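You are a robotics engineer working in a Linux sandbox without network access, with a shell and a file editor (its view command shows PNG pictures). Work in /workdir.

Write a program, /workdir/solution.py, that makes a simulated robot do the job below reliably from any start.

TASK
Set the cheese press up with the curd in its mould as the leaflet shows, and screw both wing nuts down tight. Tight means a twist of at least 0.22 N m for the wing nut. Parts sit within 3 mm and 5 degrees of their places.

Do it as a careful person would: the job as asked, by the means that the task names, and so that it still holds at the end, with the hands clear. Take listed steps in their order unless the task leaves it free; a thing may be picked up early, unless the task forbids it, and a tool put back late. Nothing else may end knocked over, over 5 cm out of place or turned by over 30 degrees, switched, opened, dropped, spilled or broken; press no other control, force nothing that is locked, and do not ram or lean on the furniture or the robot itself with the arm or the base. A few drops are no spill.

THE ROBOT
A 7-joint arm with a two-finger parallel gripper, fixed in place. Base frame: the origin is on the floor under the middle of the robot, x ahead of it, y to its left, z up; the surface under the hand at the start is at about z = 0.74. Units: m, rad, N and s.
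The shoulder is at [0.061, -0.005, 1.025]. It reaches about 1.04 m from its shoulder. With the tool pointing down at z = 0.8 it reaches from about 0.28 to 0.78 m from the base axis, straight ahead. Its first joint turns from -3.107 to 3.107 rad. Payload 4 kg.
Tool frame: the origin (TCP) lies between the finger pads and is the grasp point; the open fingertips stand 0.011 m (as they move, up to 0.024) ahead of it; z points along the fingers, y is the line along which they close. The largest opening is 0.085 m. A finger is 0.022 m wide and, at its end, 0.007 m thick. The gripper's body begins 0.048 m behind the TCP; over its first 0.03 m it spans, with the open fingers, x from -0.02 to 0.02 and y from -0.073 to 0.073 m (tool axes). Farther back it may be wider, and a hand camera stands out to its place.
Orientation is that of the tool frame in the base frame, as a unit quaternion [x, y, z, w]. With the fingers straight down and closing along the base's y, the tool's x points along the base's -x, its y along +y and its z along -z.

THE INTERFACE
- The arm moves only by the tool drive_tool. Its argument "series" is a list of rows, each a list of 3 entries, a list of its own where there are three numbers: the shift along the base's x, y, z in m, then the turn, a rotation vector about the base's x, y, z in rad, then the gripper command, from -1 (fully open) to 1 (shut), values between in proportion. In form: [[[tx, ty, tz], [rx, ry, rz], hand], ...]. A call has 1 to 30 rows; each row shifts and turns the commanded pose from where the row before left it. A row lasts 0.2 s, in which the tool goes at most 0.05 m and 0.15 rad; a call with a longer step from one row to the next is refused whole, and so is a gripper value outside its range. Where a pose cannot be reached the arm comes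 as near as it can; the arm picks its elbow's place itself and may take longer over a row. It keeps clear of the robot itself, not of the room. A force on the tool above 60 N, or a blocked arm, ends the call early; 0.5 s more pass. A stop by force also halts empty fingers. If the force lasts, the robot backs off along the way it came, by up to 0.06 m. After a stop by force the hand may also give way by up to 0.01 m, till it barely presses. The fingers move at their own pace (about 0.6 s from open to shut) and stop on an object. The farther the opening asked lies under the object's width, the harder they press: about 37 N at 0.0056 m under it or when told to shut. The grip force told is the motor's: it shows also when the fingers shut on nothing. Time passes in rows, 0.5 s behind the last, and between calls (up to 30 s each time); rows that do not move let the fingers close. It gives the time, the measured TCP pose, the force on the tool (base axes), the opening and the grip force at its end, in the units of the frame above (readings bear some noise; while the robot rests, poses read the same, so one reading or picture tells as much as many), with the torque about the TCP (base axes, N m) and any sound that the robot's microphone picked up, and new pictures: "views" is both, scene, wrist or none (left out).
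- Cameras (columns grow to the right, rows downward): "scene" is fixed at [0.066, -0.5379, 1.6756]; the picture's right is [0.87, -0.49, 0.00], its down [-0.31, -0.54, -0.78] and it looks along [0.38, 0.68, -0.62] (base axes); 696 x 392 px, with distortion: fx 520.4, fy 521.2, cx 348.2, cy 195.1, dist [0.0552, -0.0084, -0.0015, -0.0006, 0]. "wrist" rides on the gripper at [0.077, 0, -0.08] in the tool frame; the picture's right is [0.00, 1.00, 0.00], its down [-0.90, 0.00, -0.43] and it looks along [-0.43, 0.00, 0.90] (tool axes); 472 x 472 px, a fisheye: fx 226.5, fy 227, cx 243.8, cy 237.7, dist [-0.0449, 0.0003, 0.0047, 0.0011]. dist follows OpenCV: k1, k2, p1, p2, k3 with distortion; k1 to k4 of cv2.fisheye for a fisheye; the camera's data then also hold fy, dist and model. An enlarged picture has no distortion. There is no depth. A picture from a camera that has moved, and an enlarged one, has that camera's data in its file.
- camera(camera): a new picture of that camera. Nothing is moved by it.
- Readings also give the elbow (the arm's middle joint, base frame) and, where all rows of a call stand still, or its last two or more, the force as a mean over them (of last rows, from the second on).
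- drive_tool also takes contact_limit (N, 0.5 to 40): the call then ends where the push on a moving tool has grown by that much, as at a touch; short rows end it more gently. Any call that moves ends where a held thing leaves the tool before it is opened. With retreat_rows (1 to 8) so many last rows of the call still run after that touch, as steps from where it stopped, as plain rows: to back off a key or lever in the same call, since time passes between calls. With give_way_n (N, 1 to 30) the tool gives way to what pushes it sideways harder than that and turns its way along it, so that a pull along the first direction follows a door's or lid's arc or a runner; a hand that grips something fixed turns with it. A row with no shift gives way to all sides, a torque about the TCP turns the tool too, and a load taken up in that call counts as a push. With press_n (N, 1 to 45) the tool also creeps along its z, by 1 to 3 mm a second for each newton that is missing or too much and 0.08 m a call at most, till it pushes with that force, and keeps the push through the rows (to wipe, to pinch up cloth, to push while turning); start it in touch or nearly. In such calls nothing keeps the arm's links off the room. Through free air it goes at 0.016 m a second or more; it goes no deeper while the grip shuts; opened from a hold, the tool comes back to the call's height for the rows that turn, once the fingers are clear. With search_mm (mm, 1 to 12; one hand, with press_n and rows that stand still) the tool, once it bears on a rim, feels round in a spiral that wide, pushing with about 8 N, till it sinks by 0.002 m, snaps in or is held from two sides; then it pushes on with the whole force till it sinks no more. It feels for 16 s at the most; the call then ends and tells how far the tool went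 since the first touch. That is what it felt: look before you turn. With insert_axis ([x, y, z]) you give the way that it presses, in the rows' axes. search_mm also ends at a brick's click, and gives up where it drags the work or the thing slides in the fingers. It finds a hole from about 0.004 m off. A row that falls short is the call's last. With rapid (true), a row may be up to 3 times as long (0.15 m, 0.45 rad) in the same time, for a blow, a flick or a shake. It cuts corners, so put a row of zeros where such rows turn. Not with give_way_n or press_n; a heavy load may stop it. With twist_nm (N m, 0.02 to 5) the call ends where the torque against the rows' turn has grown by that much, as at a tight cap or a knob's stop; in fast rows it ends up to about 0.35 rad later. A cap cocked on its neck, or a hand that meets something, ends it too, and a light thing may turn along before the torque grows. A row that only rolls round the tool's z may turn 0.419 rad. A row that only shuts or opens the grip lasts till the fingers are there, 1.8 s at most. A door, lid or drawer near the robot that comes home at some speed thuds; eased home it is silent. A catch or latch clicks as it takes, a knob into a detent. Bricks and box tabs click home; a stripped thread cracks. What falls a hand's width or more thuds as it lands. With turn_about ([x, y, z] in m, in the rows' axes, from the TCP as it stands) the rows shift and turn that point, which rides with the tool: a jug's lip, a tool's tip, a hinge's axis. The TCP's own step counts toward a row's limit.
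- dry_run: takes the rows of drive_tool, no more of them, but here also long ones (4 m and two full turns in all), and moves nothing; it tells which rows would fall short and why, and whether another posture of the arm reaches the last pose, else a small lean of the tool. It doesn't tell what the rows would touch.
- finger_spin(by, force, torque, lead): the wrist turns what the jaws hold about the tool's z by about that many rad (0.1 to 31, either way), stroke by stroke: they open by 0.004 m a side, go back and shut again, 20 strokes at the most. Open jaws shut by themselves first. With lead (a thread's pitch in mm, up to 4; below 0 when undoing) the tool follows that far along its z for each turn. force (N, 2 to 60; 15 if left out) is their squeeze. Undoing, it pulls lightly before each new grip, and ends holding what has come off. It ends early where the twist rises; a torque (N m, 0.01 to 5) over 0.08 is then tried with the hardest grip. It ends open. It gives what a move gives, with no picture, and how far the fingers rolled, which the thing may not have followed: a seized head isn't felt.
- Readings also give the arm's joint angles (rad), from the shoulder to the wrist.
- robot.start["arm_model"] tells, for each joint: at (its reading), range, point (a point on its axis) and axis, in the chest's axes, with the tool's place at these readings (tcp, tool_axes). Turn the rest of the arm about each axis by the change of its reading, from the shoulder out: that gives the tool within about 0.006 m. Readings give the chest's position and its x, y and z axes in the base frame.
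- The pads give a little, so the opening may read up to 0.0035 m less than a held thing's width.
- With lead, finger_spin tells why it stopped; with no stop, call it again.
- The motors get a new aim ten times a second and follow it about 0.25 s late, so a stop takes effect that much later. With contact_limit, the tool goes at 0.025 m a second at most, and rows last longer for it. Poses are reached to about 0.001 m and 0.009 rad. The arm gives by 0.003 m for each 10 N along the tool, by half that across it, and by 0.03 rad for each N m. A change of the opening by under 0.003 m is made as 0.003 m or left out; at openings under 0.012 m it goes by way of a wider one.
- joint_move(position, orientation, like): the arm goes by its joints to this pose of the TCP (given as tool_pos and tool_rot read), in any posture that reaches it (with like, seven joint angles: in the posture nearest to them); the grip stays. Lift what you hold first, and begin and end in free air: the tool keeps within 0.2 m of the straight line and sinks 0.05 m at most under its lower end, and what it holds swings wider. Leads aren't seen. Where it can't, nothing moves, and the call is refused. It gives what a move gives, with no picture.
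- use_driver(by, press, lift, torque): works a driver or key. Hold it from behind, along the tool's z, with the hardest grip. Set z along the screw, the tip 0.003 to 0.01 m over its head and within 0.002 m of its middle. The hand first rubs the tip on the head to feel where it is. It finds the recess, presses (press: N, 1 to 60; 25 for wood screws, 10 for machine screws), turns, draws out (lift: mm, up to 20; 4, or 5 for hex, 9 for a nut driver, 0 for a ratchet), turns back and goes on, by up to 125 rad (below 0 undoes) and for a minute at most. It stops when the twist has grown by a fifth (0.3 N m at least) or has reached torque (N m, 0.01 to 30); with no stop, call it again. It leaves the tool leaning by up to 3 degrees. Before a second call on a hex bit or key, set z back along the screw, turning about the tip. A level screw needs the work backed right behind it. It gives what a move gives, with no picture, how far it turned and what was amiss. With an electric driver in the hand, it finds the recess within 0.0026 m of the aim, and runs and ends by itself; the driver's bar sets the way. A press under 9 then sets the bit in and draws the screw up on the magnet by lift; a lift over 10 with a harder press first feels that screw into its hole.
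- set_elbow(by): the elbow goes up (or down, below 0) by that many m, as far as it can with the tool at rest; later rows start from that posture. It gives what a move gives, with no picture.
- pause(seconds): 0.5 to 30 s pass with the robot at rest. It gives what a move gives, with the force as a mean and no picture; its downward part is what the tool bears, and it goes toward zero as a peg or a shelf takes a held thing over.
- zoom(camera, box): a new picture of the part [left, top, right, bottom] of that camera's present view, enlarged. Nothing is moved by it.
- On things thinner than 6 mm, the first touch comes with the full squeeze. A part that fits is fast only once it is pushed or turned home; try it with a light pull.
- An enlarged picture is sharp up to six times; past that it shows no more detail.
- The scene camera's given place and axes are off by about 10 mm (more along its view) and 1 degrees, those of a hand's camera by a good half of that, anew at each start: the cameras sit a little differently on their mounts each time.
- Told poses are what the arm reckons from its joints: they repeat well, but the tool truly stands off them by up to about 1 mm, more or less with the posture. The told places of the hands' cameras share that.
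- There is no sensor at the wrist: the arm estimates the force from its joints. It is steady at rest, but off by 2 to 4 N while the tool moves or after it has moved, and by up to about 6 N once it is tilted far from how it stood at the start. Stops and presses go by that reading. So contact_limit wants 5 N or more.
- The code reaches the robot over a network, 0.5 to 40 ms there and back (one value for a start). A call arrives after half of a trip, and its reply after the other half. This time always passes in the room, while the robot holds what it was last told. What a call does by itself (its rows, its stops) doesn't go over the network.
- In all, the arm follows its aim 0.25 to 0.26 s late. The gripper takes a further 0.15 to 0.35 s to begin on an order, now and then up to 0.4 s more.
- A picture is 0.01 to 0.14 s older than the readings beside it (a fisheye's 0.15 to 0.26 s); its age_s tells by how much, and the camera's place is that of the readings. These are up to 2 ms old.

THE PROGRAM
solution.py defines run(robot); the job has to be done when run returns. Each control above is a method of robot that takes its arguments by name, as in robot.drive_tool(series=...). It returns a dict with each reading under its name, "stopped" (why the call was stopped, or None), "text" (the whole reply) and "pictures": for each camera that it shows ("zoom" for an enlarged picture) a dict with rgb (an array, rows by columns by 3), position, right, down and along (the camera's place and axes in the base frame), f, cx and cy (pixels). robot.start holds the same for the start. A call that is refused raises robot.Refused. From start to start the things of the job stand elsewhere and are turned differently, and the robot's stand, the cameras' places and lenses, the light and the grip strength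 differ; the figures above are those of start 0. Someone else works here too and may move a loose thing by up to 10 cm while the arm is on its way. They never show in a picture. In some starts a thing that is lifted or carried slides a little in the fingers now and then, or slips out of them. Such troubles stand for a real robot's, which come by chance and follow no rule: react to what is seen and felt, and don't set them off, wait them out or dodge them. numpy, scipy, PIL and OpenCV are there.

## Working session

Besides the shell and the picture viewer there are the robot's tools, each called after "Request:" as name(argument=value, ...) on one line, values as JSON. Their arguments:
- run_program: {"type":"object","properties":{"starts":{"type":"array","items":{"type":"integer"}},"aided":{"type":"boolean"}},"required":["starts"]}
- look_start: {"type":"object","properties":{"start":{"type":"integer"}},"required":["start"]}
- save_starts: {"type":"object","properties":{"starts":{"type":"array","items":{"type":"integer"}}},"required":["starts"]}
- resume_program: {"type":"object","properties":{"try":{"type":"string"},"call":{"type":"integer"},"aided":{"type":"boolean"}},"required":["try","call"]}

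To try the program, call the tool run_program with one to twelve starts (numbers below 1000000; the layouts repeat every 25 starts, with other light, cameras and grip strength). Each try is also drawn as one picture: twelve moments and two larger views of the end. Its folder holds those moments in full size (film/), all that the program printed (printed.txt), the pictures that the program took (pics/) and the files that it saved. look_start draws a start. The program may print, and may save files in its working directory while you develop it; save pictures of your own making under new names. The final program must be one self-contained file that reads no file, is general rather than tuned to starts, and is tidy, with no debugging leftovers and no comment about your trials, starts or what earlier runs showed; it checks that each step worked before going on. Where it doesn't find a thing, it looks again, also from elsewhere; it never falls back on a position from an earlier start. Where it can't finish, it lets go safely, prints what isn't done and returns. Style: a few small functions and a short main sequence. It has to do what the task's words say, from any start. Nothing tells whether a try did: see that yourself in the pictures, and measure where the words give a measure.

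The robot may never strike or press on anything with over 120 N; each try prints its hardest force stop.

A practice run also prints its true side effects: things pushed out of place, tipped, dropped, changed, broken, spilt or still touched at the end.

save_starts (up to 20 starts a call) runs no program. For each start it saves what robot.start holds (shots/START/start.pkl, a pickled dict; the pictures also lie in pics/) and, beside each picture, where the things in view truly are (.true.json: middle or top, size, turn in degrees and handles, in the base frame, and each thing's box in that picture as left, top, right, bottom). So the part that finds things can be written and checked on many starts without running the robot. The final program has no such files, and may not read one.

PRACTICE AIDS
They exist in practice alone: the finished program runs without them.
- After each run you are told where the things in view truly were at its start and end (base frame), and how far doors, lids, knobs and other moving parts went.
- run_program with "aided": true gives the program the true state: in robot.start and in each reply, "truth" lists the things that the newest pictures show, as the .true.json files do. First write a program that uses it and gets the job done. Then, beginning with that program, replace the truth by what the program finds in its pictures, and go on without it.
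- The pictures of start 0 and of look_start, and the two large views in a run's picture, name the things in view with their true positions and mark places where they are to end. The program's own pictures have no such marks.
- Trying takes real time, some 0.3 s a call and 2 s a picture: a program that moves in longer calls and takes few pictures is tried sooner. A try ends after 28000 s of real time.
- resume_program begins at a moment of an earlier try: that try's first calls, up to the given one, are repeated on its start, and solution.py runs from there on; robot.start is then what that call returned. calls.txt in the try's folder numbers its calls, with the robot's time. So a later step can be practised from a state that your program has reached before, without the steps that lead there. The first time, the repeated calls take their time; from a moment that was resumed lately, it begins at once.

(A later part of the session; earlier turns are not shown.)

```bash
cd /workdir && cat src/h_cell.py
```

```text
# ---------------------------------------------------------------- the work

# For each part: how high it sits over the table, how far above that it first meets the press, and the part
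# that centres it.
SEATS = {
    "dish": (0.022, 0.003, "base"),
    "mould": (0.029, 0.004, "dish"),
    "curd": (0.029, 0.06, "mould"),
    "follower": (0.067, 0.022, "mould"),
    "pusher": (0.079, 0.024, "follower"),
    "bar": (0.115, 0.037, "base"),
    "washer": (0.133, 0.019, "base"),
    "nut": (0.148, 0.004, "base"),
}
STEPS = [(name, 0) for name in ("dish", "mould", "curd", "follower", "pusher", "bar")] + [
    (name, side) for name in ("washer", "nut") for side in (-1, 1)]
KIT = ["dish", "mould", "curd", "bar", "follower", "washer", "washer", "nut", "nut", "pusher", "board"]
# Where the table is looked at from: the distance from the shoulder, and the turn away from the press.
STATIONS = [(0.43, 0.3), (0.62, 0.25), (0.62, -0.27), (0.43, -0.33)]
MORE_STATIONS = [(0.38, 0.0), (0.52, 0.08), (0.64, -0.06)]
# The fork's opening, the turn that it has before it meets the wings, and a tight nut's height over the table.
FORK, PLAY, TIGHT = 0.022, 0.65, 0.141
# The wings bear on opposite edges of the 0.022 m wide fingers, so this force on them is a twist of 0.33 N m.
FIRM = 15
# The price of laying a part down once more.
AWKWARD = 3


def sure(name):
    """The score from which a match is believed; brass reflects its surroundings, and scores lower."""
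    return 0.3 if name == "nut" else 0.45


def carried(name, pose, goal):
    """The least motion that brings the part from its pose to the goal, given its symmetry."""
    if name in ("bar", "base") or (name == "nut" and goal[2, 2] < 0.7):
        moves = [goal @ frame(turn=spin * Z) @ inverse(pose) for spin in (0, np.pi)]
        return max(moves, key=lambda move: np.trace(move[:3, :3]))
    return frame(goal[:3, 3], swing(pose[:3, 2], goal[:3, 2])) @ frame(-pose[:3, 3])


def sits(part, seat):
    """Whether the part is in its seat. Inside the mould there is some play, and little shows of the curd."""
    off, turn = part.place - seat[:3, 3], np.linalg.norm(turn_of(carried(part.name, part.pose, seat)))
    aside = 0.006 if SEATS[part.name][2] == "mould" else 0.003
    high, askew = (0.012, 0.2) if part.name == "curd" else (0.004, 0.1)
    return np.hypot(*off[:2]) < aside and off[2] < high and turn < askew


def nearly_in(part, seat):
    """Whether this is the mould, only a little out of its seat; it is then not to be lifted off the curd."""
    return part.name == "mould" and np.linalg.norm(part.place - seat[:3, 3]) < 0.01


class Cell:
    """The robot, with what it knows of the room, the press and the loose parts."""

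    def __init__(self, robot):
        self.robot, self.arm = robot, Arm(robot)
        self.eye = Eye(robot, self.arm)
        self.room, self.press, self.loose = NOWHERE, None, []
        self.steps, self.seated, self.centres = list(STEPS), {}, {"base": np.zeros(3)}
        self.held, self.hold, self.grip, self.taken_at = None, None, None, None
        self.barred, self.places, self.least_score, self.rounds = [], [], 0.3, 0

    def others(self, part):
        return [other for other in [self.press] + self.loose if other is not part]

    def clutter(self, part, place):
        return Clutter(self.room, self.others(part), place, self.barred, part.litter)

    def lost(self, part, how):
        """Forgets where the part is, so that it will be searched for; returns the mishap to raise."""
        self.loose.remove(part)
        return Missed(f"the {part.name} {how}")

    # ------------------------------------------------------------ getting about

    def drive(self, poses, **limits):
        """Runs through poses in free air, and checks that nothing was met or lost on the way."""
        for _ in range(4):
            why = self.arm.follow(poses, **limits)
            if not why:
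                return
            if "left the tool" not in why:
                self.barred.append(poses[-1])
                raise Missed(f"the arm stopped: {why}")
            if self.held:
                self.check_hold()
            nearest = np.argmin([np.linalg.norm(pose - self.arm.aim) for pose in poses])
            poses = route(self.arm.aim, poses[nearest]) + poses[nearest + 1:]
        raise Missed("the part does not stay in the fingers")

    def rise(self):
        if self.arm.aim[2, 3] < OVERHEAD - 0.003:
            top = shifted(self.arm.aim, (OVERHEAD - self.arm.aim[2, 3]) * Z)
            self.drive([pulled_in(pose) for pose in route(self.arm.aim, top, 0.03)])

    def regroup(self):
        """Draws the hand back toward the robot, into a posture that leaves all joints room."""
        direction = bearing(self.arm.aim[:3, 3])
        yaw = np.clip(wrap(lean_and_yaw(self.arm.aim)[1] - direction), -1.5, 1.5)
        for far, up in ((0.38, 0.07), (0.3, 0.1), (0.45, 0.1), (0.3, 0.2)):
            if self.arm.jump(hand_pose(SHOULDER + far * heading(direction) + up * Z, direction + yaw)):
                return

    def high_way(self, goal):
        self.rise()
        start, goal = self.arm.aim, overhead(goal)
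        middle = (start + goal)[:3, 3] / 2
        detours = [middle + by * heading(bearing(middle)) for by in (-0.1, 0.1)]
        return flight(start, goal, hand_shape(self.arm.opening) + WRIST, self.room, detours)

    def low_way(self, goal):
        """A slow way that keeps the held part over the table and just above the other parts."""
        shape = hand_shape(self.arm.opening) + WRIST + [Placed(solid, self.hold) for solid in self.held.shape]
        points = np.vstack([points_on(solid) for solid in shape])
        tops = [np.vstack(part.clouds())[:, 2].max() - TABLE for part in self.loose if part is not self.held]
        poses = flight(self.arm.aim, goal, shape, self.room, self.places,
                       lambda poses: skimming(poses, points, self.press.pose, max(tops + [0.03]) + 0.012))
        return [pulled_in(pose) for leg in zip([self.arm.aim] + poses, poses) for pose in route(*leg, 0.012)]

    def fly(self, goal):
        """Brings the hand over the goal."""
        for way in (self.low_way if self.held else self.high_way, self.high_way):
            try:
                return self.drive(way(goal))
            except Missed as miss:
                if "out of reach" not in str(miss):
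                    raise
                self.rise()
                self.regroup()
        raise Missed("a pose is out of reach")

    def lower(self, goal):
        self.drive([pulled_in(pose) for pose in route(self.arm.aim, goal, 0.01)[:-1]] + [goal], contact_limit=10)

    def look_down(self, far, direction):
        """Puts the camera over a point of the table, looking straight down."""
        place = SHOULDER + (far - 0.035) * heading(direction) + 0.045 * Z
        self.fly(hand_pose(place, direction, lean_toward(direction, 0.445)))

    # ------------------------------------------------------------ looking round

    def find_press(self):
        scene = self.robot.start["pictures"]["scene"]
        ahead = bearing(scene["position"] + scene["along"] * (TABLE - scene["position"][2]) / scene["along"][2])
        for turn in (0, -0.35, 0.25, -0.7):
            self.look_down(0.52, ahead + turn)
            view = self.eye.zoom(np.array([0, -0.3]), 0.75)
            score, pose = find("base", [view], SHOULDER + 0.62 * heading(ahead + turn), 0.3)
            if score > 0.4:
                return Part("base", frame([*pose[:2, 3], TABLE], turn_of(pose)[2] * Z))
        raise Trouble("the press base is not to be seen")

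    def calibrate(self, views):
        """Measures the camera's offset from pictures of the base from all sides, and then also of the fingers.

        The arm stands a little off its readings, so each picture of the base has some play of its own.
        """
        def scene(changes):
            self.press.pose = nudged(pose, np.r_[changes[:2], 0, 0, 0, changes[2]])
            self.eye.offset = offset @ frame(changes[3:6], changes[6:9])
            for view, play in zip(views + near, np.r_[changes[9:], np.zeros(3 * len(near))].reshape(-1, 3)):
                view.camera = shifted(view.told @ self.eye.offset, play)
            return [(self.press.shape, self.press.pose, view) for view in views] + [
                (pad_sides(view.opening), view.tool, view) for view in near]

        fingers = [self.eye.look_at_fingers(opening) for opening in (0.02, 0.04, 0.06)]
        spread = [0.01, 0.01, 0.05] + [0.006] * 3 + [0.012] * 3 + [0.0003] * 3 * len(views)
        for near, reaches in (([], (0.012, 0.007, 0.004, 0.002)), (fingers, (0.003, 0.002, 0.0012, 0.0006))):
            pose, offset = self.press.pose, self.eye.offset
            scene(adjust(scene, spread, reaches))

    def overview(self, far, turn):
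        self.look_down(far, bearing(self.press.place) + turn)
        return self.eye.zoom(np.array([0, -0.2]), 0.58)

    def survey(self):
        """Finds the base, the walls and boards round it, and the loose parts."""
        self.rise()
        self.regroup()
        self.press = self.find_press()
        ahead, views, pairs = bearing(self.press.place), [], []
        for far, turn in STATIONS:
            views.append(self.overview(far, turn))
            if far > 0.5:
                first = self.eye.whole()
                self.arm.move(shifted(self.arm.aim, -0.035 * np.sign(turn) * heading(ahead + turn + np.pi / 2)))
                pairs.append((first, self.eye.whole()))
        close = []
        for roll in (-1.7, 0, 1.5, 2.5):
            self.fly(backed_off(hand_pose(self.press.place + 0.02 * Z, ahead + roll, lean_toward(ahead, 0.3)), 0.245))
            close.append(self.eye.look(self.press.place + 0.05 * Z, 0.115))
        self.calibrate(views + close)
        self.room = room_points(pairs, self.eye.offset, self.press.place)
        for name in KIT:
            score, pose = find(name, views, self.press.place, 0.42, self.others(None), self.room)
            if score > sure(name):
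                self.loose.append(Part(name, pose))
        large = ("dish", "mould", "follower", "pusher", "bar")
        self.places = [np.r_[part.place[:2], TABLE] for part in self.loose if part.name in large]

    def look_round(self):
        """Pictures of the whole table, each time from other places. The press is found anew in them."""
        self.rounds += 1
        aside, views = [0.03, 0.06] * heading(2.4 * self.rounds)[:2], []
        for station in STATIONS + MORE_STATIONS:
            try:
                views.append(self.overview(*(station + aside)))
            except Missed as miss:
                print(f"{miss}; looking from elsewhere")
        score, pose = find("base", views, self.press.place, 0.13, room=self.room)
        self.track_press(views, guess=carried("base", self.press.pose, pose) @ self.press.pose if score > 0.2 else None)
        return views

    def track_press(self, views, others=(), guess=None):
        """Measures where the press stands now; it is not fixed, and slides as the nuts get tight."""
        shape, pose = self.press.shape, self.press.pose
        slid = fitted(shape, pose if guess is None else guess, views, SLIDING, (0.01, 0.005), others)
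        self.press.pose = best_fit(shape, [(0, pose), (0.02, slid)], views, SLIDING, 0.003, others)

    def search(self, name, side):
        """Finds a part that may have fallen or been moved."""
        views, others = self.look_round(), self.others(None)
        self.check_knocked(views)
        score, pose = find(name, views, self.press.place, 0.48, others, self.room)
        if score < 0.75:
            table = level_grid(self.press.place + 0.003 * Z, 0.45, 0.1).reshape(-1, 3)
            places = [place for place in table if in_the_open(place, views, self.room)]
            places += [apply(self.press.pose, [x, 0, height]) for x in (-0.05, 0.05) for height in (0.025, 0.08, 0.13)]
            odd_score, odd_pose = find_fallen(name, views, places, self.seat(name, side), others, self.room)
            if max(score, odd_score + 0.1) < sure(name):
                raise Missed(f"no {name} is to be seen")
            if odd_score > score + 0.08:
                return Part(name, odd_pose, views)
        pose = right_way_up(Part(name, pose), pose, views, others)
        return Part(name, pose, views if pose[2, 2] < -0.5 else ())

    def choose(self, name, side):
        """The part of that name to take next: a fallen one, else the one that lies nearest to the seat."""
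        known = [part for part in self.loose if part.name == name]
        if len(known) < [step[0] for step in self.steps].count(name):
            known.append(self.search(name, side))
            self.loose.append(known[-1])
        return min(known, key=lambda part: np.linalg.norm(part.place - self.seat(name, side)[:3, 3]) - bool(part.views))

    def sight(self, part):
        """Looks for the part where it was, then round about; returns how far it is from there."""
        before, others = part.place, self.others(part)
        for reach in (0.015,) if part.views else (0.015, 0.13):
            view = self.eye.look(part.place + 0.01 * Z, part.size + reach)
            if part.views:
                views = showing(part.views, part.name, part.pose) + [view]
                pose = best_fit(part.shape, [(0, part.pose)], views, ANYHOW, 0.002, others)
                score = agreement(part.shape, pose, [view], others)
            else:
                score, pose = find(part.name, [view], part.place, reach, others, self.room)
            if score > sure(part.name) * (0.7 if reach < 0.1 else 1):
                part.pose = pose
                part.litter = litter_round(part.place, view, others + [part])
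                return np.linalg.norm(part.place - before)
        raise self.lost(part, "is not where it was")

    def follow_press(self):
        """Finds the press anew. If it has not moved after all, its outline is just faint in this light."""
        before = self.press.place
        self.look_round()
        if np.linalg.norm(self.press.place - before) < 0.003:
            self.least_score *= 0.6

    # ------------------------------------------------------------ taking a part

    def seat(self, name, side=0):
        """Where the part belongs; side is the post, for washers and nuts."""
        height, _, guide = SEATS[name]
        return self.press.pose @ frame(self.centres[guide] * [0.6, 0.6, 0] + [side * POST_X, 0, height])

    def plan_put(self, part, grasp, grip, seat):
        """The price and the hand's pose to let the part go in its seat, or on a spot of the table."""
        clutter = self.clutter(part, seat[:3, 3])
        puts = [seat @ frame(turn=spin * Z) @ grasp for spin in spins_of(part.name, seat)]
        if not on_the_table(seat):
            return best_pose([shifted(put, 0.038 * (part.name == "curd") * Z) for put in puts], clutter, grip.free)
        points = np.vstack([apply(inverse(grasp), part.points), corners_of(hand_shape(grip.width))])
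< truncated lines 288-375 >
...self.aim_at(part, seat)
            near = shifted(backed_off(take), 0.03 * Z)
            if np.linalg.norm(self.arm.aim - near) > 0.1:
                self.fly(near)
            self.lower(near)
            if self.sight(part) < 0.006:
                return carried(part.name, before, part.pose) @ take
        raise Missed(f"the {part.name} does not stay in its place")

    def reach(self, take):
        """Brings the open fingers round the part; returns whether they got there. A stop may be a false one."""
        self.arm.move(take, 0.003, contact_limit=7)
        return np.linalg.norm((self.arm.pose - take)[:3, 3]) < 0.008

    def take(self, part, seat):
        """Grips the part so that it can be put in that seat."""
        take = self.approach(part, seat)
        self.lower(backed_off(take, 0.02))
        if not (self.reach(take) or self.reach(take)):
            self.barred.append(take)
            self.let_go(self.grip.wide)
            raise self.lost(part, "is out of the fingers' reach")
        if part.name in ("washer", "nut") and not part.views:
            self.feel_for_table(take)
        self.hold, self.taken_at = squared(part, inverse(self.arm.pose) @ part.pose), self.arm.pose
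        if self.arm.grip(self.grip.tight) > self.grip.width + 0.007:
            self.let_go(self.grip.wide)
            raise self.lost(part, "is not what the fingers met")
        if part.name == "curd":
            self.grip_gently(part)
        self.held = part
        self.check_hold(fresh=True)

    def grip_gently(self, curd):
        """Grips the curd no harder than it takes to bear it, which a small lift shows."""
        for opening in self.grip.tight - np.array([0, 0.0004, 0.0008, 0.0012, 0.0016]):
            self.arm.grip(opening)
            self.arm.rest(3)
            self.arm.follow([shifted(self.arm.aim, 0.0002 * Z)])
            slips, forces = [], []
            for lift in (0.003, 0.006):
                slips.append(self.arm.move(shifted(self.taken_at, lift * Z)))
                forces += [self.arm.rest()["gripper_force"] for _ in range(5)]
            if not any(slips) and np.mean(forces[5:]) > 0.85:
                return
            self.arm.move(self.taken_at, contact_limit=5)
            self.arm.grip(self.grip.wide)
            self.arm.move(self.taken_at)
        raise self.lost(curd, "does not stay in the fingers")

    def feel_for_table(self, take):
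        """Sets the hand's height by touch, so that the fingertips will close just over the table."""
        self.arm.move(shifted(take, -0.01 * Z), 0.001, contact_limit=5)
        advance = (fingertip(self.arm.opening) - fingertip(self.grip.width)) * take[2, 2]
        rise = self.arm.pose[2, 3] + advance + 0.0007 - take[2, 3]
        self.arm.move(shifted(take, np.clip(rise, -0.004, 0.002) * Z), 0.002, contact_limit=7)

    def pressing(self):
        """Whether the fingers press on something; the light grip on the curd shows only in a mean."""
        forces = [self.arm.reading["gripper_force"]]
        if forces[0] < 5:
            forces = [self.arm.rest()["gripper_force"] for _ in range(5)]
        return self.arm.reading["width"] > 0.002 and np.mean(forces) > 0.6

    def check_hold(self, views=None, fresh=False):
        """Measures how the part sits in the fingers, where it may have slid since; notices if it is gone."""
        part = self.held
        views = views or [self.eye.look(apply(self.arm.pose, self.hold[:3, 3]), min(part.size + 0.025, 0.07))]
        tool, slides = views[0].tool, (0,) if fresh else (0, 0.003, 0.006, 0.01, 0.015)
        pose, score = in_fingers(part.name, tool @ self.hold, views, [self.press], slides)
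        if not (part.name == "curd" and score > 0.3 or self.pressing()):
            self.held = None
            raise self.lost(part, "has left the fingers")
        if score > 0.3:
            part.pose, self.hold = pose, inverse(tool) @ pose
        elif not fresh:
            self.set_down()
            raise Missed(f"the {part.name} does not sit well in the fingers")

    def let_go(self, opening):
        self.held = None
        self.arm.grip(opening)
        self.arm.move(backed_off(self.arm.aim, 0.035), 0.01)

    def set_down(self, spot=None):
        """Puts what the fingers hold on that spot of the table, or back where it came from."""
        part = self.held
        goal = self.taken_at if spot is None else self.plan_put(part, inverse(self.hold), self.grip, spot)[1]
        if np.linalg.norm(self.arm.aim - goal) > 0.02:
            self.fly(goal)
            self.arm.follow([pulled_in(pose) for pose in route(self.arm.aim, goal, 0.005)], contact_limit=5)
        part.pose = goal @ self.hold
        if part.views:
            self.loose.remove(part)
        self.let_go(self.grip.free)

    # ------------------------------------------------------------ seating a part

    def line_up(self, part, side):
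        """Looks at the held part and the press together; returns the hand's pose that would seat it."""
        self.arm.rest()
        pose = self.arm.pose @ self.hold
        spots = [(-POST_X, 0, 0), (POST_X, 0, 0)] if part.name == "bar" else [(0, 0, 0)]
        views = [self.eye.look(apply(pose, spot), 0.04 if part.name == "bar" else part.size + 0.025) for spot in spots]
        self.check_hold(views)
        press = fitted(self.press.shape, self.press.pose, views, [0.002, 0.002, 0.0012, 0.001, 0.001, 0.005],
                       (0.002, 0.001, 0.0006), [part])
        if agreement(self.press.shape, press, views, [part]) < self.least_score:
            self.set_down()
            self.follow_press()
            raise Missed("the press was not where it had been")
        seat = press @ inverse(self.press.pose) @ self.seat(part.name, side)
        return carried(part.name, part.pose, seat) @ views[0].tool

    def put(self, part, side):
        """Carries the held part to its seat, lowers it in and lets go."""
        entry, seat = SEATS[part.name][1], self.seat(part.name, side)
        price, goal = self.plan_put(part, inverse(self.hold), self.grip, seat)
        if price > 2 * CRASH:
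            self.set_down()
            raise Missed(f"the {part.name} cannot be put in as it is held")
        if not nearly_in(part, seat):
            self.fly(goal)
        goal = self.line_up(part, side)
        for attempt in range(4):
            self.lower(shifted(goal, (entry + 0.008) * Z))
            goal = self.line_up(part, side)
            self.arm.move(shifted(goal, (entry + 0.004) * Z), 0.003)
            clutter, low = Clutter(self.room, [self.press], goal[:3, 3]), shifted(goal, 0.0003 * Z)
            while clutter.gaps(hand_shape(self.arm.reading["width"]), low)[1:].min() < 0.001:
                low = shifted(low, 0.001 * Z)
            if self.arm.move(low, 0.002, contact_limit=6) and part.name == "curd":
                continue
            if self.arm.pose[2, 3] > low[2, 3] + 0.002 and attempt:
                self.arm.follow([self.arm.aim] * 2, press_n=6, search_mm=3, insert_axis=[0, 0, -1])
                self.arm.aim = self.arm.pose
            if self.arm.pose[2, 3] < low[2, 3] + 0.002:
                return self.let_go(self.grip.free)
        self.barred.append(goal)
        self.set_down()
        raise Missed(f"the {part.name} does not go into its seat")

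    def inspect(self, part, seat):
        """Looks at a part on the press from two heights, and measures both."""
        before = inverse(self.press.pose)
        part.pose = carried(part.name, part.pose, seat) @ part.pose
        part.views = [self.eye.look(seat[:3, 3] + 0.015 * Z, part.size + 0.02)]
        insist(self.rise)
        part.views.append(self.eye.look(self.press.place + 0.06 * Z, 0.11))
        self.track_press(part.views, [part])
        expected = self.press.pose @ before @ part.pose
        guesses = [(0.05 * bool(rise), shifted(expected, rise * Z)) for rise in (0, -0.006, 0.006)]
        part.pose = best_fit(part.shape, guesses, part.views, ON_THE_PRESS, 0.002, [self.press])
        if match_score(part.name, part.pose, part.views, [self.press]) < 0.7 * sure(part.name):
            raise self.lost(part, "is not on the press")

    def join(self, part):
        """From here on the part counts as a piece of the press."""
        within = inverse(self.press.pose) @ part.pose
        height = TIGHT if part.name == "nut" else SEATS[part.name][0]
        upright = carried(part.name, within, frame(np.r_[within[:2, 3], height])) @ within
        self.centres[part.name] = within[:3, 3]
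        self.seated[part.name] = [Placed(solid, upright) for solid in part.shape]
        self.press.shape = self.press.shape + self.seated[part.name]
        self.loose.remove(part)
        self.steps.pop(0)

    def check_knocked(self, views):
        """A falling part may knock the mould, or the bare dish, from its seat; then that step is done again."""
        name = "mould" if {"mould", "curd"} & set(self.seated) else "dish"
        if name in self.seated and "bar" not in self.seated:
            solids, rest = self.seated[name], copy(self.press)
            rest.shape = [solid for solid in self.press.shape if solid not in solids]
            pose = best_fit(SHAPES[name], [(0, rest.pose @ solids[0].pose)], views, KNOCKED, 0.004, [rest])
            if agreement(SHAPES[name], pose, views, [rest]) < 0.4 or not sits(Part(name, pose), self.seat(name)):
                self.press, self.steps = rest, [(name, 0)] + self.steps
                del self.seated[name]
                raise Missed(f"the {name} has left its seat")

    # ------------------------------------------------------------ screwing

    def plan_strokes(self, boss):
        """The hand's pose at a yaw with the fork round the boss, and the yaw at which strokes best end."""
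        def fork(yaw, lean):
            return hand_pose(boss, yaw, lean_toward(bearing(boss), lean)) @ frame((0.007 - fingertip(FORK)) * Z)

        clutter, shape, best = Clutter(self.room, [], boss), hand_shape(0.06) + WRIST, (np.inf, 0, 0)
        for lean in np.radians([0, 3, 6, 9, 12, 15, -4, -8]):
            prices = np.array([strain(fork(yaw, lean)) + clutter.price(shape, fork(yaw, lean)) for yaw in ALL_ROUND])
            for end, yaw in enumerate(ALL_ROUND):
                swept = np.roll(prices, 1 - end)[ALL_ROUND < np.pi + PLAY + 0.45]
                best = min(best, (swept.max() + swept.mean() + 100 * lean ** 2, lean, yaw))
        return lambda yaw: fork(yaw, best[1]), best[2]

    def stroke(self, fork, yaw, end):
        """Turns the fork toward the end; returns the yaw it got to, and whether the nut held firm there.

        The arm's sense of twist is noisy, so the twist is told by how hard the wings press the fingers apart.
        """
        self.arm.grip(FORK)
        forces = [0.0]
        while (yaw > end or forces[-1] > FIRM) and len(forces) < 40:
            step = 0.015 if forces[-1] > FIRM else 0.03 if max(forces[-3:]) > 1.8 else 0.125
            step = min(step, max(0.015, (yaw - end) / 3 + 0.01))
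            self.arm.follow([fork(yaw - rows * step) for rows in (1, 2, 3)], twist_nm=0.6)
            yaw += wrap(lean_and_yaw(self.arm.aim)[1] - yaw)
            forces.append(self.arm.reading["gripper_force"])
            if min(forces[-2:]) > FIRM:
                self.arm.follow([fork(yaw + by) for by in (0.04, 0.12)])
                return yaw, True
        return yaw, False

    def run_down(self, nut, side):
        """Turns the nut, half a turn a stroke, with the fork round its boss; returns whether it holds firm."""
        fork, end = self.plan_strokes(apply(self.press.pose, [side * POST_X, 0, POST_TOP]))
        start = end + PLAY + (np.arctan2(nut.pose[1, 0], nut.pose[0, 0]) - end - PLAY) % np.pi
        self.arm.grip(0.06)
        self.fly(fork(start))
        self.lower(fork(start))
        for _ in range(15):
            yaw, firm = self.stroke(fork, start, end)
            self.arm.grip(0.06)
            start = yaw + PLAY + np.pi
            nut.pose = frame(nut.place, start * Z)
            if firm:
                break
            self.drive([fork(at) for at in np.linspace(yaw, start, 30)])
        self.arm.move(backed_off(self.arm.aim, 0.035), 0.01)
        return firm

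    def screw(self, nut, side):
        """Screws the nut down until it both holds firm and is seen to sit on its washer."""
        for _ in range(3):
            firm = self.run_down(nut, side)
            self.inspect(nut, self.press.pose @ frame([side * POST_X, 0, TIGHT]))
            rise = nut.place[2] - TABLE - TIGHT
            if firm and rise < 0.0035:
                return
            if not firm and rise > 0.005:
                self.take(nut, self.seat("nut", side))
                raise Missed("the nut does not take the thread")
        raise Trouble("the nut does not get tight")

    # ------------------------------------------------------------ whole steps

    def fetch(self, name, side):
        """Takes a part, unless it has fallen into its seat. One that lies awkwardly is first laid otherwise."""
        for last in (False, False, False, True):
            part, seat = self.choose(name, side), self.seat(name, side)
            if sits(part, seat):
                return part
            spot = None if last or nearly_in(part, seat) else self.better_spot(part, seat)
            if spot is None:
                self.take(part, seat)
                return part
            self.take(part, spot)
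            self.set_down(spot)

    def install(self):
        """Brings the next part to its place."""
        name, side = self.steps[0]
        part = self.held or self.fetch(name, side)
        if self.held:
            self.put(part, side)
            self.inspect(part, self.seat(name, side))
            if not sits(part, self.seat(name, side)):
                raise self.lost(part, "does not sit right")
        if name == "nut":
            self.screw(part, side)
        self.join(part)

    def withdraw(self):
        """Sets down what is still held, and takes the hand up and away."""
        if self.held:
            self.set_down()
        self.rise()


def insist(step):
    """Does a step, trying again after a mishap."""
    for _ in range(12):
        try:
            return step()
        except Missed as miss:
            print(f"{miss}; trying again")
    raise Trouble("the same step failed again and again")


def run(robot):
    cell = Cell(robot)
    try:
        insist(cell.survey)
        while cell.steps:
            insist(cell.install)
        print("The press is set up and both wing nuts are tight.")
    except (Trouble, robot.Refused) as trouble:
        print(f"Stopped: {trouble}. Not done: {', '.join(name for name, _ in cell.steps)}.")
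    try:
        insist(cell.withdraw)
    except (Trouble, robot.Refused) as trouble:
        print(f"The hand could not be taken away: {trouble}.")
```

```bash
cd /workdir && sed -n 286,378p src/h_cell.py; cat src/e_fit.py; cat t46.py
```

```text
            return best_pose([shifted(put, 0.038 * (part.name == "curd") * Z) for put in puts], clutter, grip.free)
        points = np.vstack([apply(inverse(grasp), part.points), corners_of(hand_shape(grip.width))])
        price, put = best_pose([eased(put, points) for put in puts], clutter, grip.free)
        return price + 40 * (1 - (put @ inverse(grasp))[:3, 2] @ seat[:3, 2]), put

    def plan_take(self, part, seat, spot=None):
        """The price, the hand's pose and the grip to take the part, from where it is or from that spot, to its seat."""
        pose = part.pose if spot is None else spot
        clutter, best = self.clutter(part, pose[:3, 3]), (np.inf, None, None)
        spins = [0, np.pi] if part.name in ("bar", "nut") else ALL_ROUND
        more = rescue_grasps(part.name) if part.views and on_the_table(seat) else []
        for price, grasp, grip in grasps(part.name, pose, seat) + more:
            fingers, takes = corners_of(hand_shape(grip.width)), [pose @ frame(turn=spin * Z) @ grasp for spin in spins]
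            takes = [shifted(take, max(0.0, 0.0005 - over_the_table(take, fingers)) * Z) for take in takes
                     if take[2, 2] < -0.4 and over_the_table(take, fingers) > -0.003]
            if takes and price < best[0]:
                take_price, take = best_pose(takes, clutter, grip.wide)
                if price + take_price < best[0]:
                    put_price = self.plan_put(part, inverse(squared(part, inverse(grasp))), grip, seat)[0]
                    best = least([best, (price + take_price + put_price, take, grip)])
        return best

    def free_spots(self, part, poses):
        """These poses of the part, at each known place on the table where there is room for it."""
        for spot in [shifted(pose, place) for place in self.places for pose in poses]:
            points = apply(spot, part.points)
            gaps = [distance(other.shape, other.pose, points).min() for other in self.others(part)]
            if min(gaps) > 0.012 and cdist(points, self.room).min(initial=1) > 0.03:
                yield spot

    def better_spot(self, part, seat):
        """A free spot from which a fallen part, or a nut that lies awkwardly, is easier to put on; or None."""
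        rests = [[frame(turn=yaw * Z) @ ON_ITS_SIDE for yaw in ALL_ROUND[::2]]] if part.name == "nut" else []
        if part.views:
            rests.append([frame(turn=yaw * Z) for yaw in (ALL_ROUND[:12:2] if part.name in TURNS else [0])])
        best = (self.plan_take(part, seat)[0] - AWKWARD, None)
        for poses in rests:
            spots = list(self.free_spots(part, poses))
            if spots and best[0] > 1.5:
                choices = [(self.plan_take(part, seat, spot)[0], spot) for spot in spots]
                for price, spot in sorted(choices, key=lambda choice: choice[0])[:3]:
                    best = least([best, (price + self.plan_take(part, spot)[0] / 4, spot)])
        return best[1]

    def plan_push(self, part, direction):
        """The price, and the hand's first and last pose, for the shut fingers to push the part that way."""
        points, middle, way = apply(part.pose, part.points), apply(part.pose, part.middle), heading(direction)
        behind, fingers = middle + (((points - middle) @ way).min() - 0.017) * way, hand_shape(0.0)
        leans = [0 * Z] + [lean_toward(turn, lean) for lean in (0.3, 0.6) for turn in ALL_ROUND[::3]]
        poses = [hand_pose(behind, direction + yaw, lean) @ frame(-fingertip(0.0) * Z)
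                 for lean in leans for yaw in ALL_ROUND[::6]]
        poses = [shifted(pose, (0.002 - over_the_table(pose, corners_of(fingers))) * Z) for pose in poses]
        price, start = best_pose(poses, Clutter(self.room, self.others(None), middle, self.barred), 0.0)
        clutter, end = self.clutter(part, middle), shifted(start, 0.06 * way)
        gaps = [cdist(points + far * way, clutter.points).min() for far in (0, 0.015, 0.03, 0.05)]
        price += clutter.price(fingers + WRIST, end) + strain(end) + CRASH * (min(gaps) < min(gaps[0] - 0.001, 0.015))
        astray = cdist([middle + 0.05 * way], self.places + [self.press.place]).min()
        return price - 300 * min(gaps[-1], 0.08) + 30 * astray, start, end

    def push(self, part):
        """Pushes a part that is hemmed in out into the open."""
        price, start, end = least(self.plan_push(part, direction) for direction in ALL_ROUND)
        if price < CRASH:
            self.arm.grip(0.0)
            self.fly(start)
            self.lower(start)
            self.arm.move(end, 0.004, contact_limit=7)
            self.arm.move(shifted(self.arm.aim, 0.1 * (start - end)[:3, 3]))
            self.let_go(0.0)

    def aim_at(self, part, seat):
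        """Plans the grasp and opens the fingers for it; returns the hand's pose."""
        price, take, self.grip = self.plan_take(part, seat)
        if over_the_table(part.pose, part.points) < 0.003:
            if take is None or self.clutter(part, part.place).blocks(hand_shape(self.grip.wide) + WRIST, take):
                self.push(part)
                raise self.lost(part, "lay too close to something")
        if price > 2 * CRASH:
            raise self.lost(part, "cannot be got at")
        self.arm.grip(self.grip.wide)
        return take

    def approach(self, part, seat):
        """Goes over the part and looks at it from far and from near; returns the hand's pose to grip it."""
        for _ in range(3):
            self.fly(self.aim_at(part, seat))
            if self.sight(part) < 0.015:
                break
        for _ in range(4):
            before, take = part.pose, self.aim_at(part, seat)
            near = shifted(backed_off(take), 0.03 * Z)
            if np.linalg.norm(self.arm.aim - near) > 0.1:
                self.fly(near)


# ---------------------------------------------------------------- fitting shapes to pictures

def sight_lines(points, eye, length):
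    ways = (eye - points) / np.linalg.norm(eye - points, axis=1, keepdims=True)
    return points[:, None] + ways[:, None] * np.r_[0.001:0.02:0.0015, 0.02:length:0.003][:, None]


def own_edges(shape, pose, eye):
    """The shape's edge points, in its own frame, that it does not itself hide from the eye."""
    eye = apply(inverse(pose), eye)
    edges = np.vstack([solid.edges(eye) for solid in shape])
    return edges[distance(shape, np.eye(4), sight_lines(edges[:, :3], eye, 0.13)).min(axis=1) > -0.0002]


def in_sight(points, view, others):
    """Which of the points are in the picture, behind neither the hand nor the other parts."""
    seen = view.shows(points)
    for other in others:
        lines = sight_lines(points[seen], view.camera[:3, 3], max(0.13, other.place[2] + other.size - TABLE))
        if cdist([other.place], lines.reshape(-1, 3)).min(initial=1) < other.size + 0.01:
            seen[seen] = distance(other.shape, other.pose, lines).min(axis=1) > -0.0002
    return seen


def visible_edges(shape, pose, view, others=()):
    edges = own_edges(shape, pose, view.camera[:3, 3])
    return edges[in_sight(apply(pose, edges[:, :3]), view, others)]


def drawn(edges, pose, view):
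    """Where edge points fall in the picture, the directions across them, and their pixels to the metre."""
    points = apply(pose, edges[:, :3])
    pixels = view.pixels(points)
    along = view.pixels(apply(pose, edges[:, :3] + 1e-4 * edges[:, 3:])) - pixels
    across = along[:, ::-1] * [1, -1] / (np.linalg.norm(along, axis=1, keepdims=True) + 1e-9)
    return pixels, across, view.focal / apply(inverse(view.camera), points)[:, 2]


def nearest_edges(edges, pose, view, reach):
    """For each edge point: the picture's edge next to it, the direction across, and how much it counts."""
    pixels, across, scale = drawn(edges, pose, view)
    steps = np.linspace(-2.5, 2.5, 51)
    spans = across * np.maximum(reach * scale, 1.0)[:, None]
    profile = view.contrast(pixels[:, None], across[:, None], spans[:, None] * steps[:, None])
    profile = np.sqrt(ndimage.gaussian_filter1d(profile ** 2, 4, axis=1))
    left, middle, right = profile[:, :-2], profile[:, 1:-1], profile[:, 2:]
    merit = middle * np.exp(-steps[1:-1] ** 2) * (middle > left) * (middle >= right)
    best = np.arange(len(edges)), merit.argmax(axis=1)
    fine = 0.05 * (left[best] - right[best]) / np.minimum(left[best] - 2 * middle[best] + right[best], -1e-9)
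    found = pixels + spans * (steps[1:-1][best[1]] + np.clip(fine, -0.05, 0.05))[:, None]
    return found, across / np.linalg.norm(spans, axis=1, keepdims=True), merit[best] / (merit[best] + FAINT)


def adjust(scene, spread, reaches, others=()):
    """Finds the small changes, each of about its spread, that lay drawn edges on those seen.

    scene(changes) gives a shape, its pose and the view for each picture; it may also move the views' cameras.
    """
    spread = np.asarray(spread, float)
    changes, unit = np.zeros(len(spread)), np.eye(len(spread))
    for reach in reaches:
        edges = [visible_edges(*entry, others) for entry in scene(changes * spread)]

        def shown(trial):
            return [(some, pose, view) for some, (_, pose, view) in zip(edges, scene(trial * spread))]

        def pixels(trial):
            return np.vstack([view.pixels(apply(pose, some[:, :3])) for some, pose, view in shown(trial)])

        for _ in range(4):
            slopes, now = np.array([pixels(changes + step) for step in 0.01 * unit]), pixels(changes)
            seen = [nearest_edges(*drawing, reach) for drawing in shown(changes)]
            found, across, weight = (np.concatenate(column) for column in zip(*seen))
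            gaps, slopes = ((found - now) * across).sum(axis=1), ((slopes - now) / 0.01 * across).sum(axis=2)
            weight = weight / (1 + (gaps / 0.6) ** 2)
            changes += np.linalg.solve(slopes * weight @ slopes.T + unit, slopes @ (weight * gaps) - changes)
    return changes * spread


def fitted(shape, guess, views, spread, reaches, others=(), axes=np.eye(3)):
    """The pose near the guess at which the shape's edges lie on those seen."""
    def scene(changes):
        pose = nudged(guess, changes, axes)
        return [(shape, pose, view) for view in views]

    return nudged(guess, adjust(scene, spread, reaches, others), axes)


def outline_marks(shape, pose, views, others):
    """How well the pictures show an edge at each edge point, up to 1, and how much outline the point stands for."""
    marks, shares = [], []
    for view in views:
        pixels, across, scale = drawn(visible_edges(shape, pose, view, others), pose, view)
        crossing, running = view.contrast(pixels, across) ** 2, view.contrast(pixels, across[:, ::-1] * [1, -1]) ** 2
        marks.extend((crossing - running) / (crossing + running + FAINT ** 2))
        shares.extend(1 / np.exp(-(cdist(pixels, pixels) / (0.0015 * scale)) ** 2).sum(axis=0))
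    return np.array(marks), np.array(shares)


def agreement(shape, pose, views, others=()):
    """How well the shape's edges show in the pictures, from 0 to 1."""
    marks, shares = outline_marks(shape, pose, views, others)
    return marks @ shares / max(shares.sum(), 20)


def outline_shown(shape, pose, views, others, doubt=0.0):
    """How much of the pictures' outlines the shape explains; edges of it that do not show count against it."""
    marks, shares = outline_marks(shape, pose, views, others)
    return (marks - 0.2 - doubt) @ shares


def best_fit(shape, guesses, views, spread, reach, others=(), axes=np.eye(3)):
    """Fits the shape from each guess, and keeps the pose that explains most outline, less that guess's doubt."""
    reaches = np.geomspace(reach, 0.0005, 4)
    fits = [(doubt, fitted(shape, guess, views, spread, reaches, others, axes)) for doubt, guess in guesses]
    return max(fits, key=lambda fit: outline_shown(shape, fit[1], views, others, fit[0]))[1]
from lib import *
for r in sorted(glob.glob('runs/04[3-6]*')+glob.glob('runs/051*'))[int(sys.argv[1])::2]:
    try: L=getlog(r[5:])
    except Exception: continue
    S=[k for k,e in enumerate(L) if e['stack'][-1].startswith('search') and (k+1==len(L) or not L[k+1]['stack'][-1].startswith('search'))]
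    for k in S[:7]:
        e=L[k]; J=dict(e['press'][2]); name='mould' if 'mould' in J else 'dish'
        if name not in J or 'bar' in J: continue
        V=[view_of(x) for x in L[k-6:k+1]]; P=L[min(k+1,len(L)-1)]['press'][0]; rest=Part('base',P); rest.shape=rest.shape+[Placed(s,W) for n,W in J.items() if n!=name for s in SHAPES[n]]
        pose=best_fit(SHAPES[name],[(0,P@J[name])],V,KNOCKED,.004,[rest]); seat=P@frame((J['dish'][:3,3]*[.6,.6,0] if name=='mould' else 0*Z)+SEATS[name][0]*Z)
        T=[t['tilt'] for x in L[k-6:k+1] for t in x['truth'] if NAMES.get(t['name'])==name][-1:]
        print(r[5:].replace('_start',':'),e['n'],name,len(J),'%.2f'%agreement(SHAPES[name],pose,V,[rest]),int(sits(Part(name,pose),seat)),'%.1f %.1f %.0f'%(np.hypot(*(pose-seat)[:2,3])*1e3,(pose-seat)[2,3]*1e3,np.degrees(np.arccos(pose[2,2]))),T,end=' | ',flush=True)
```

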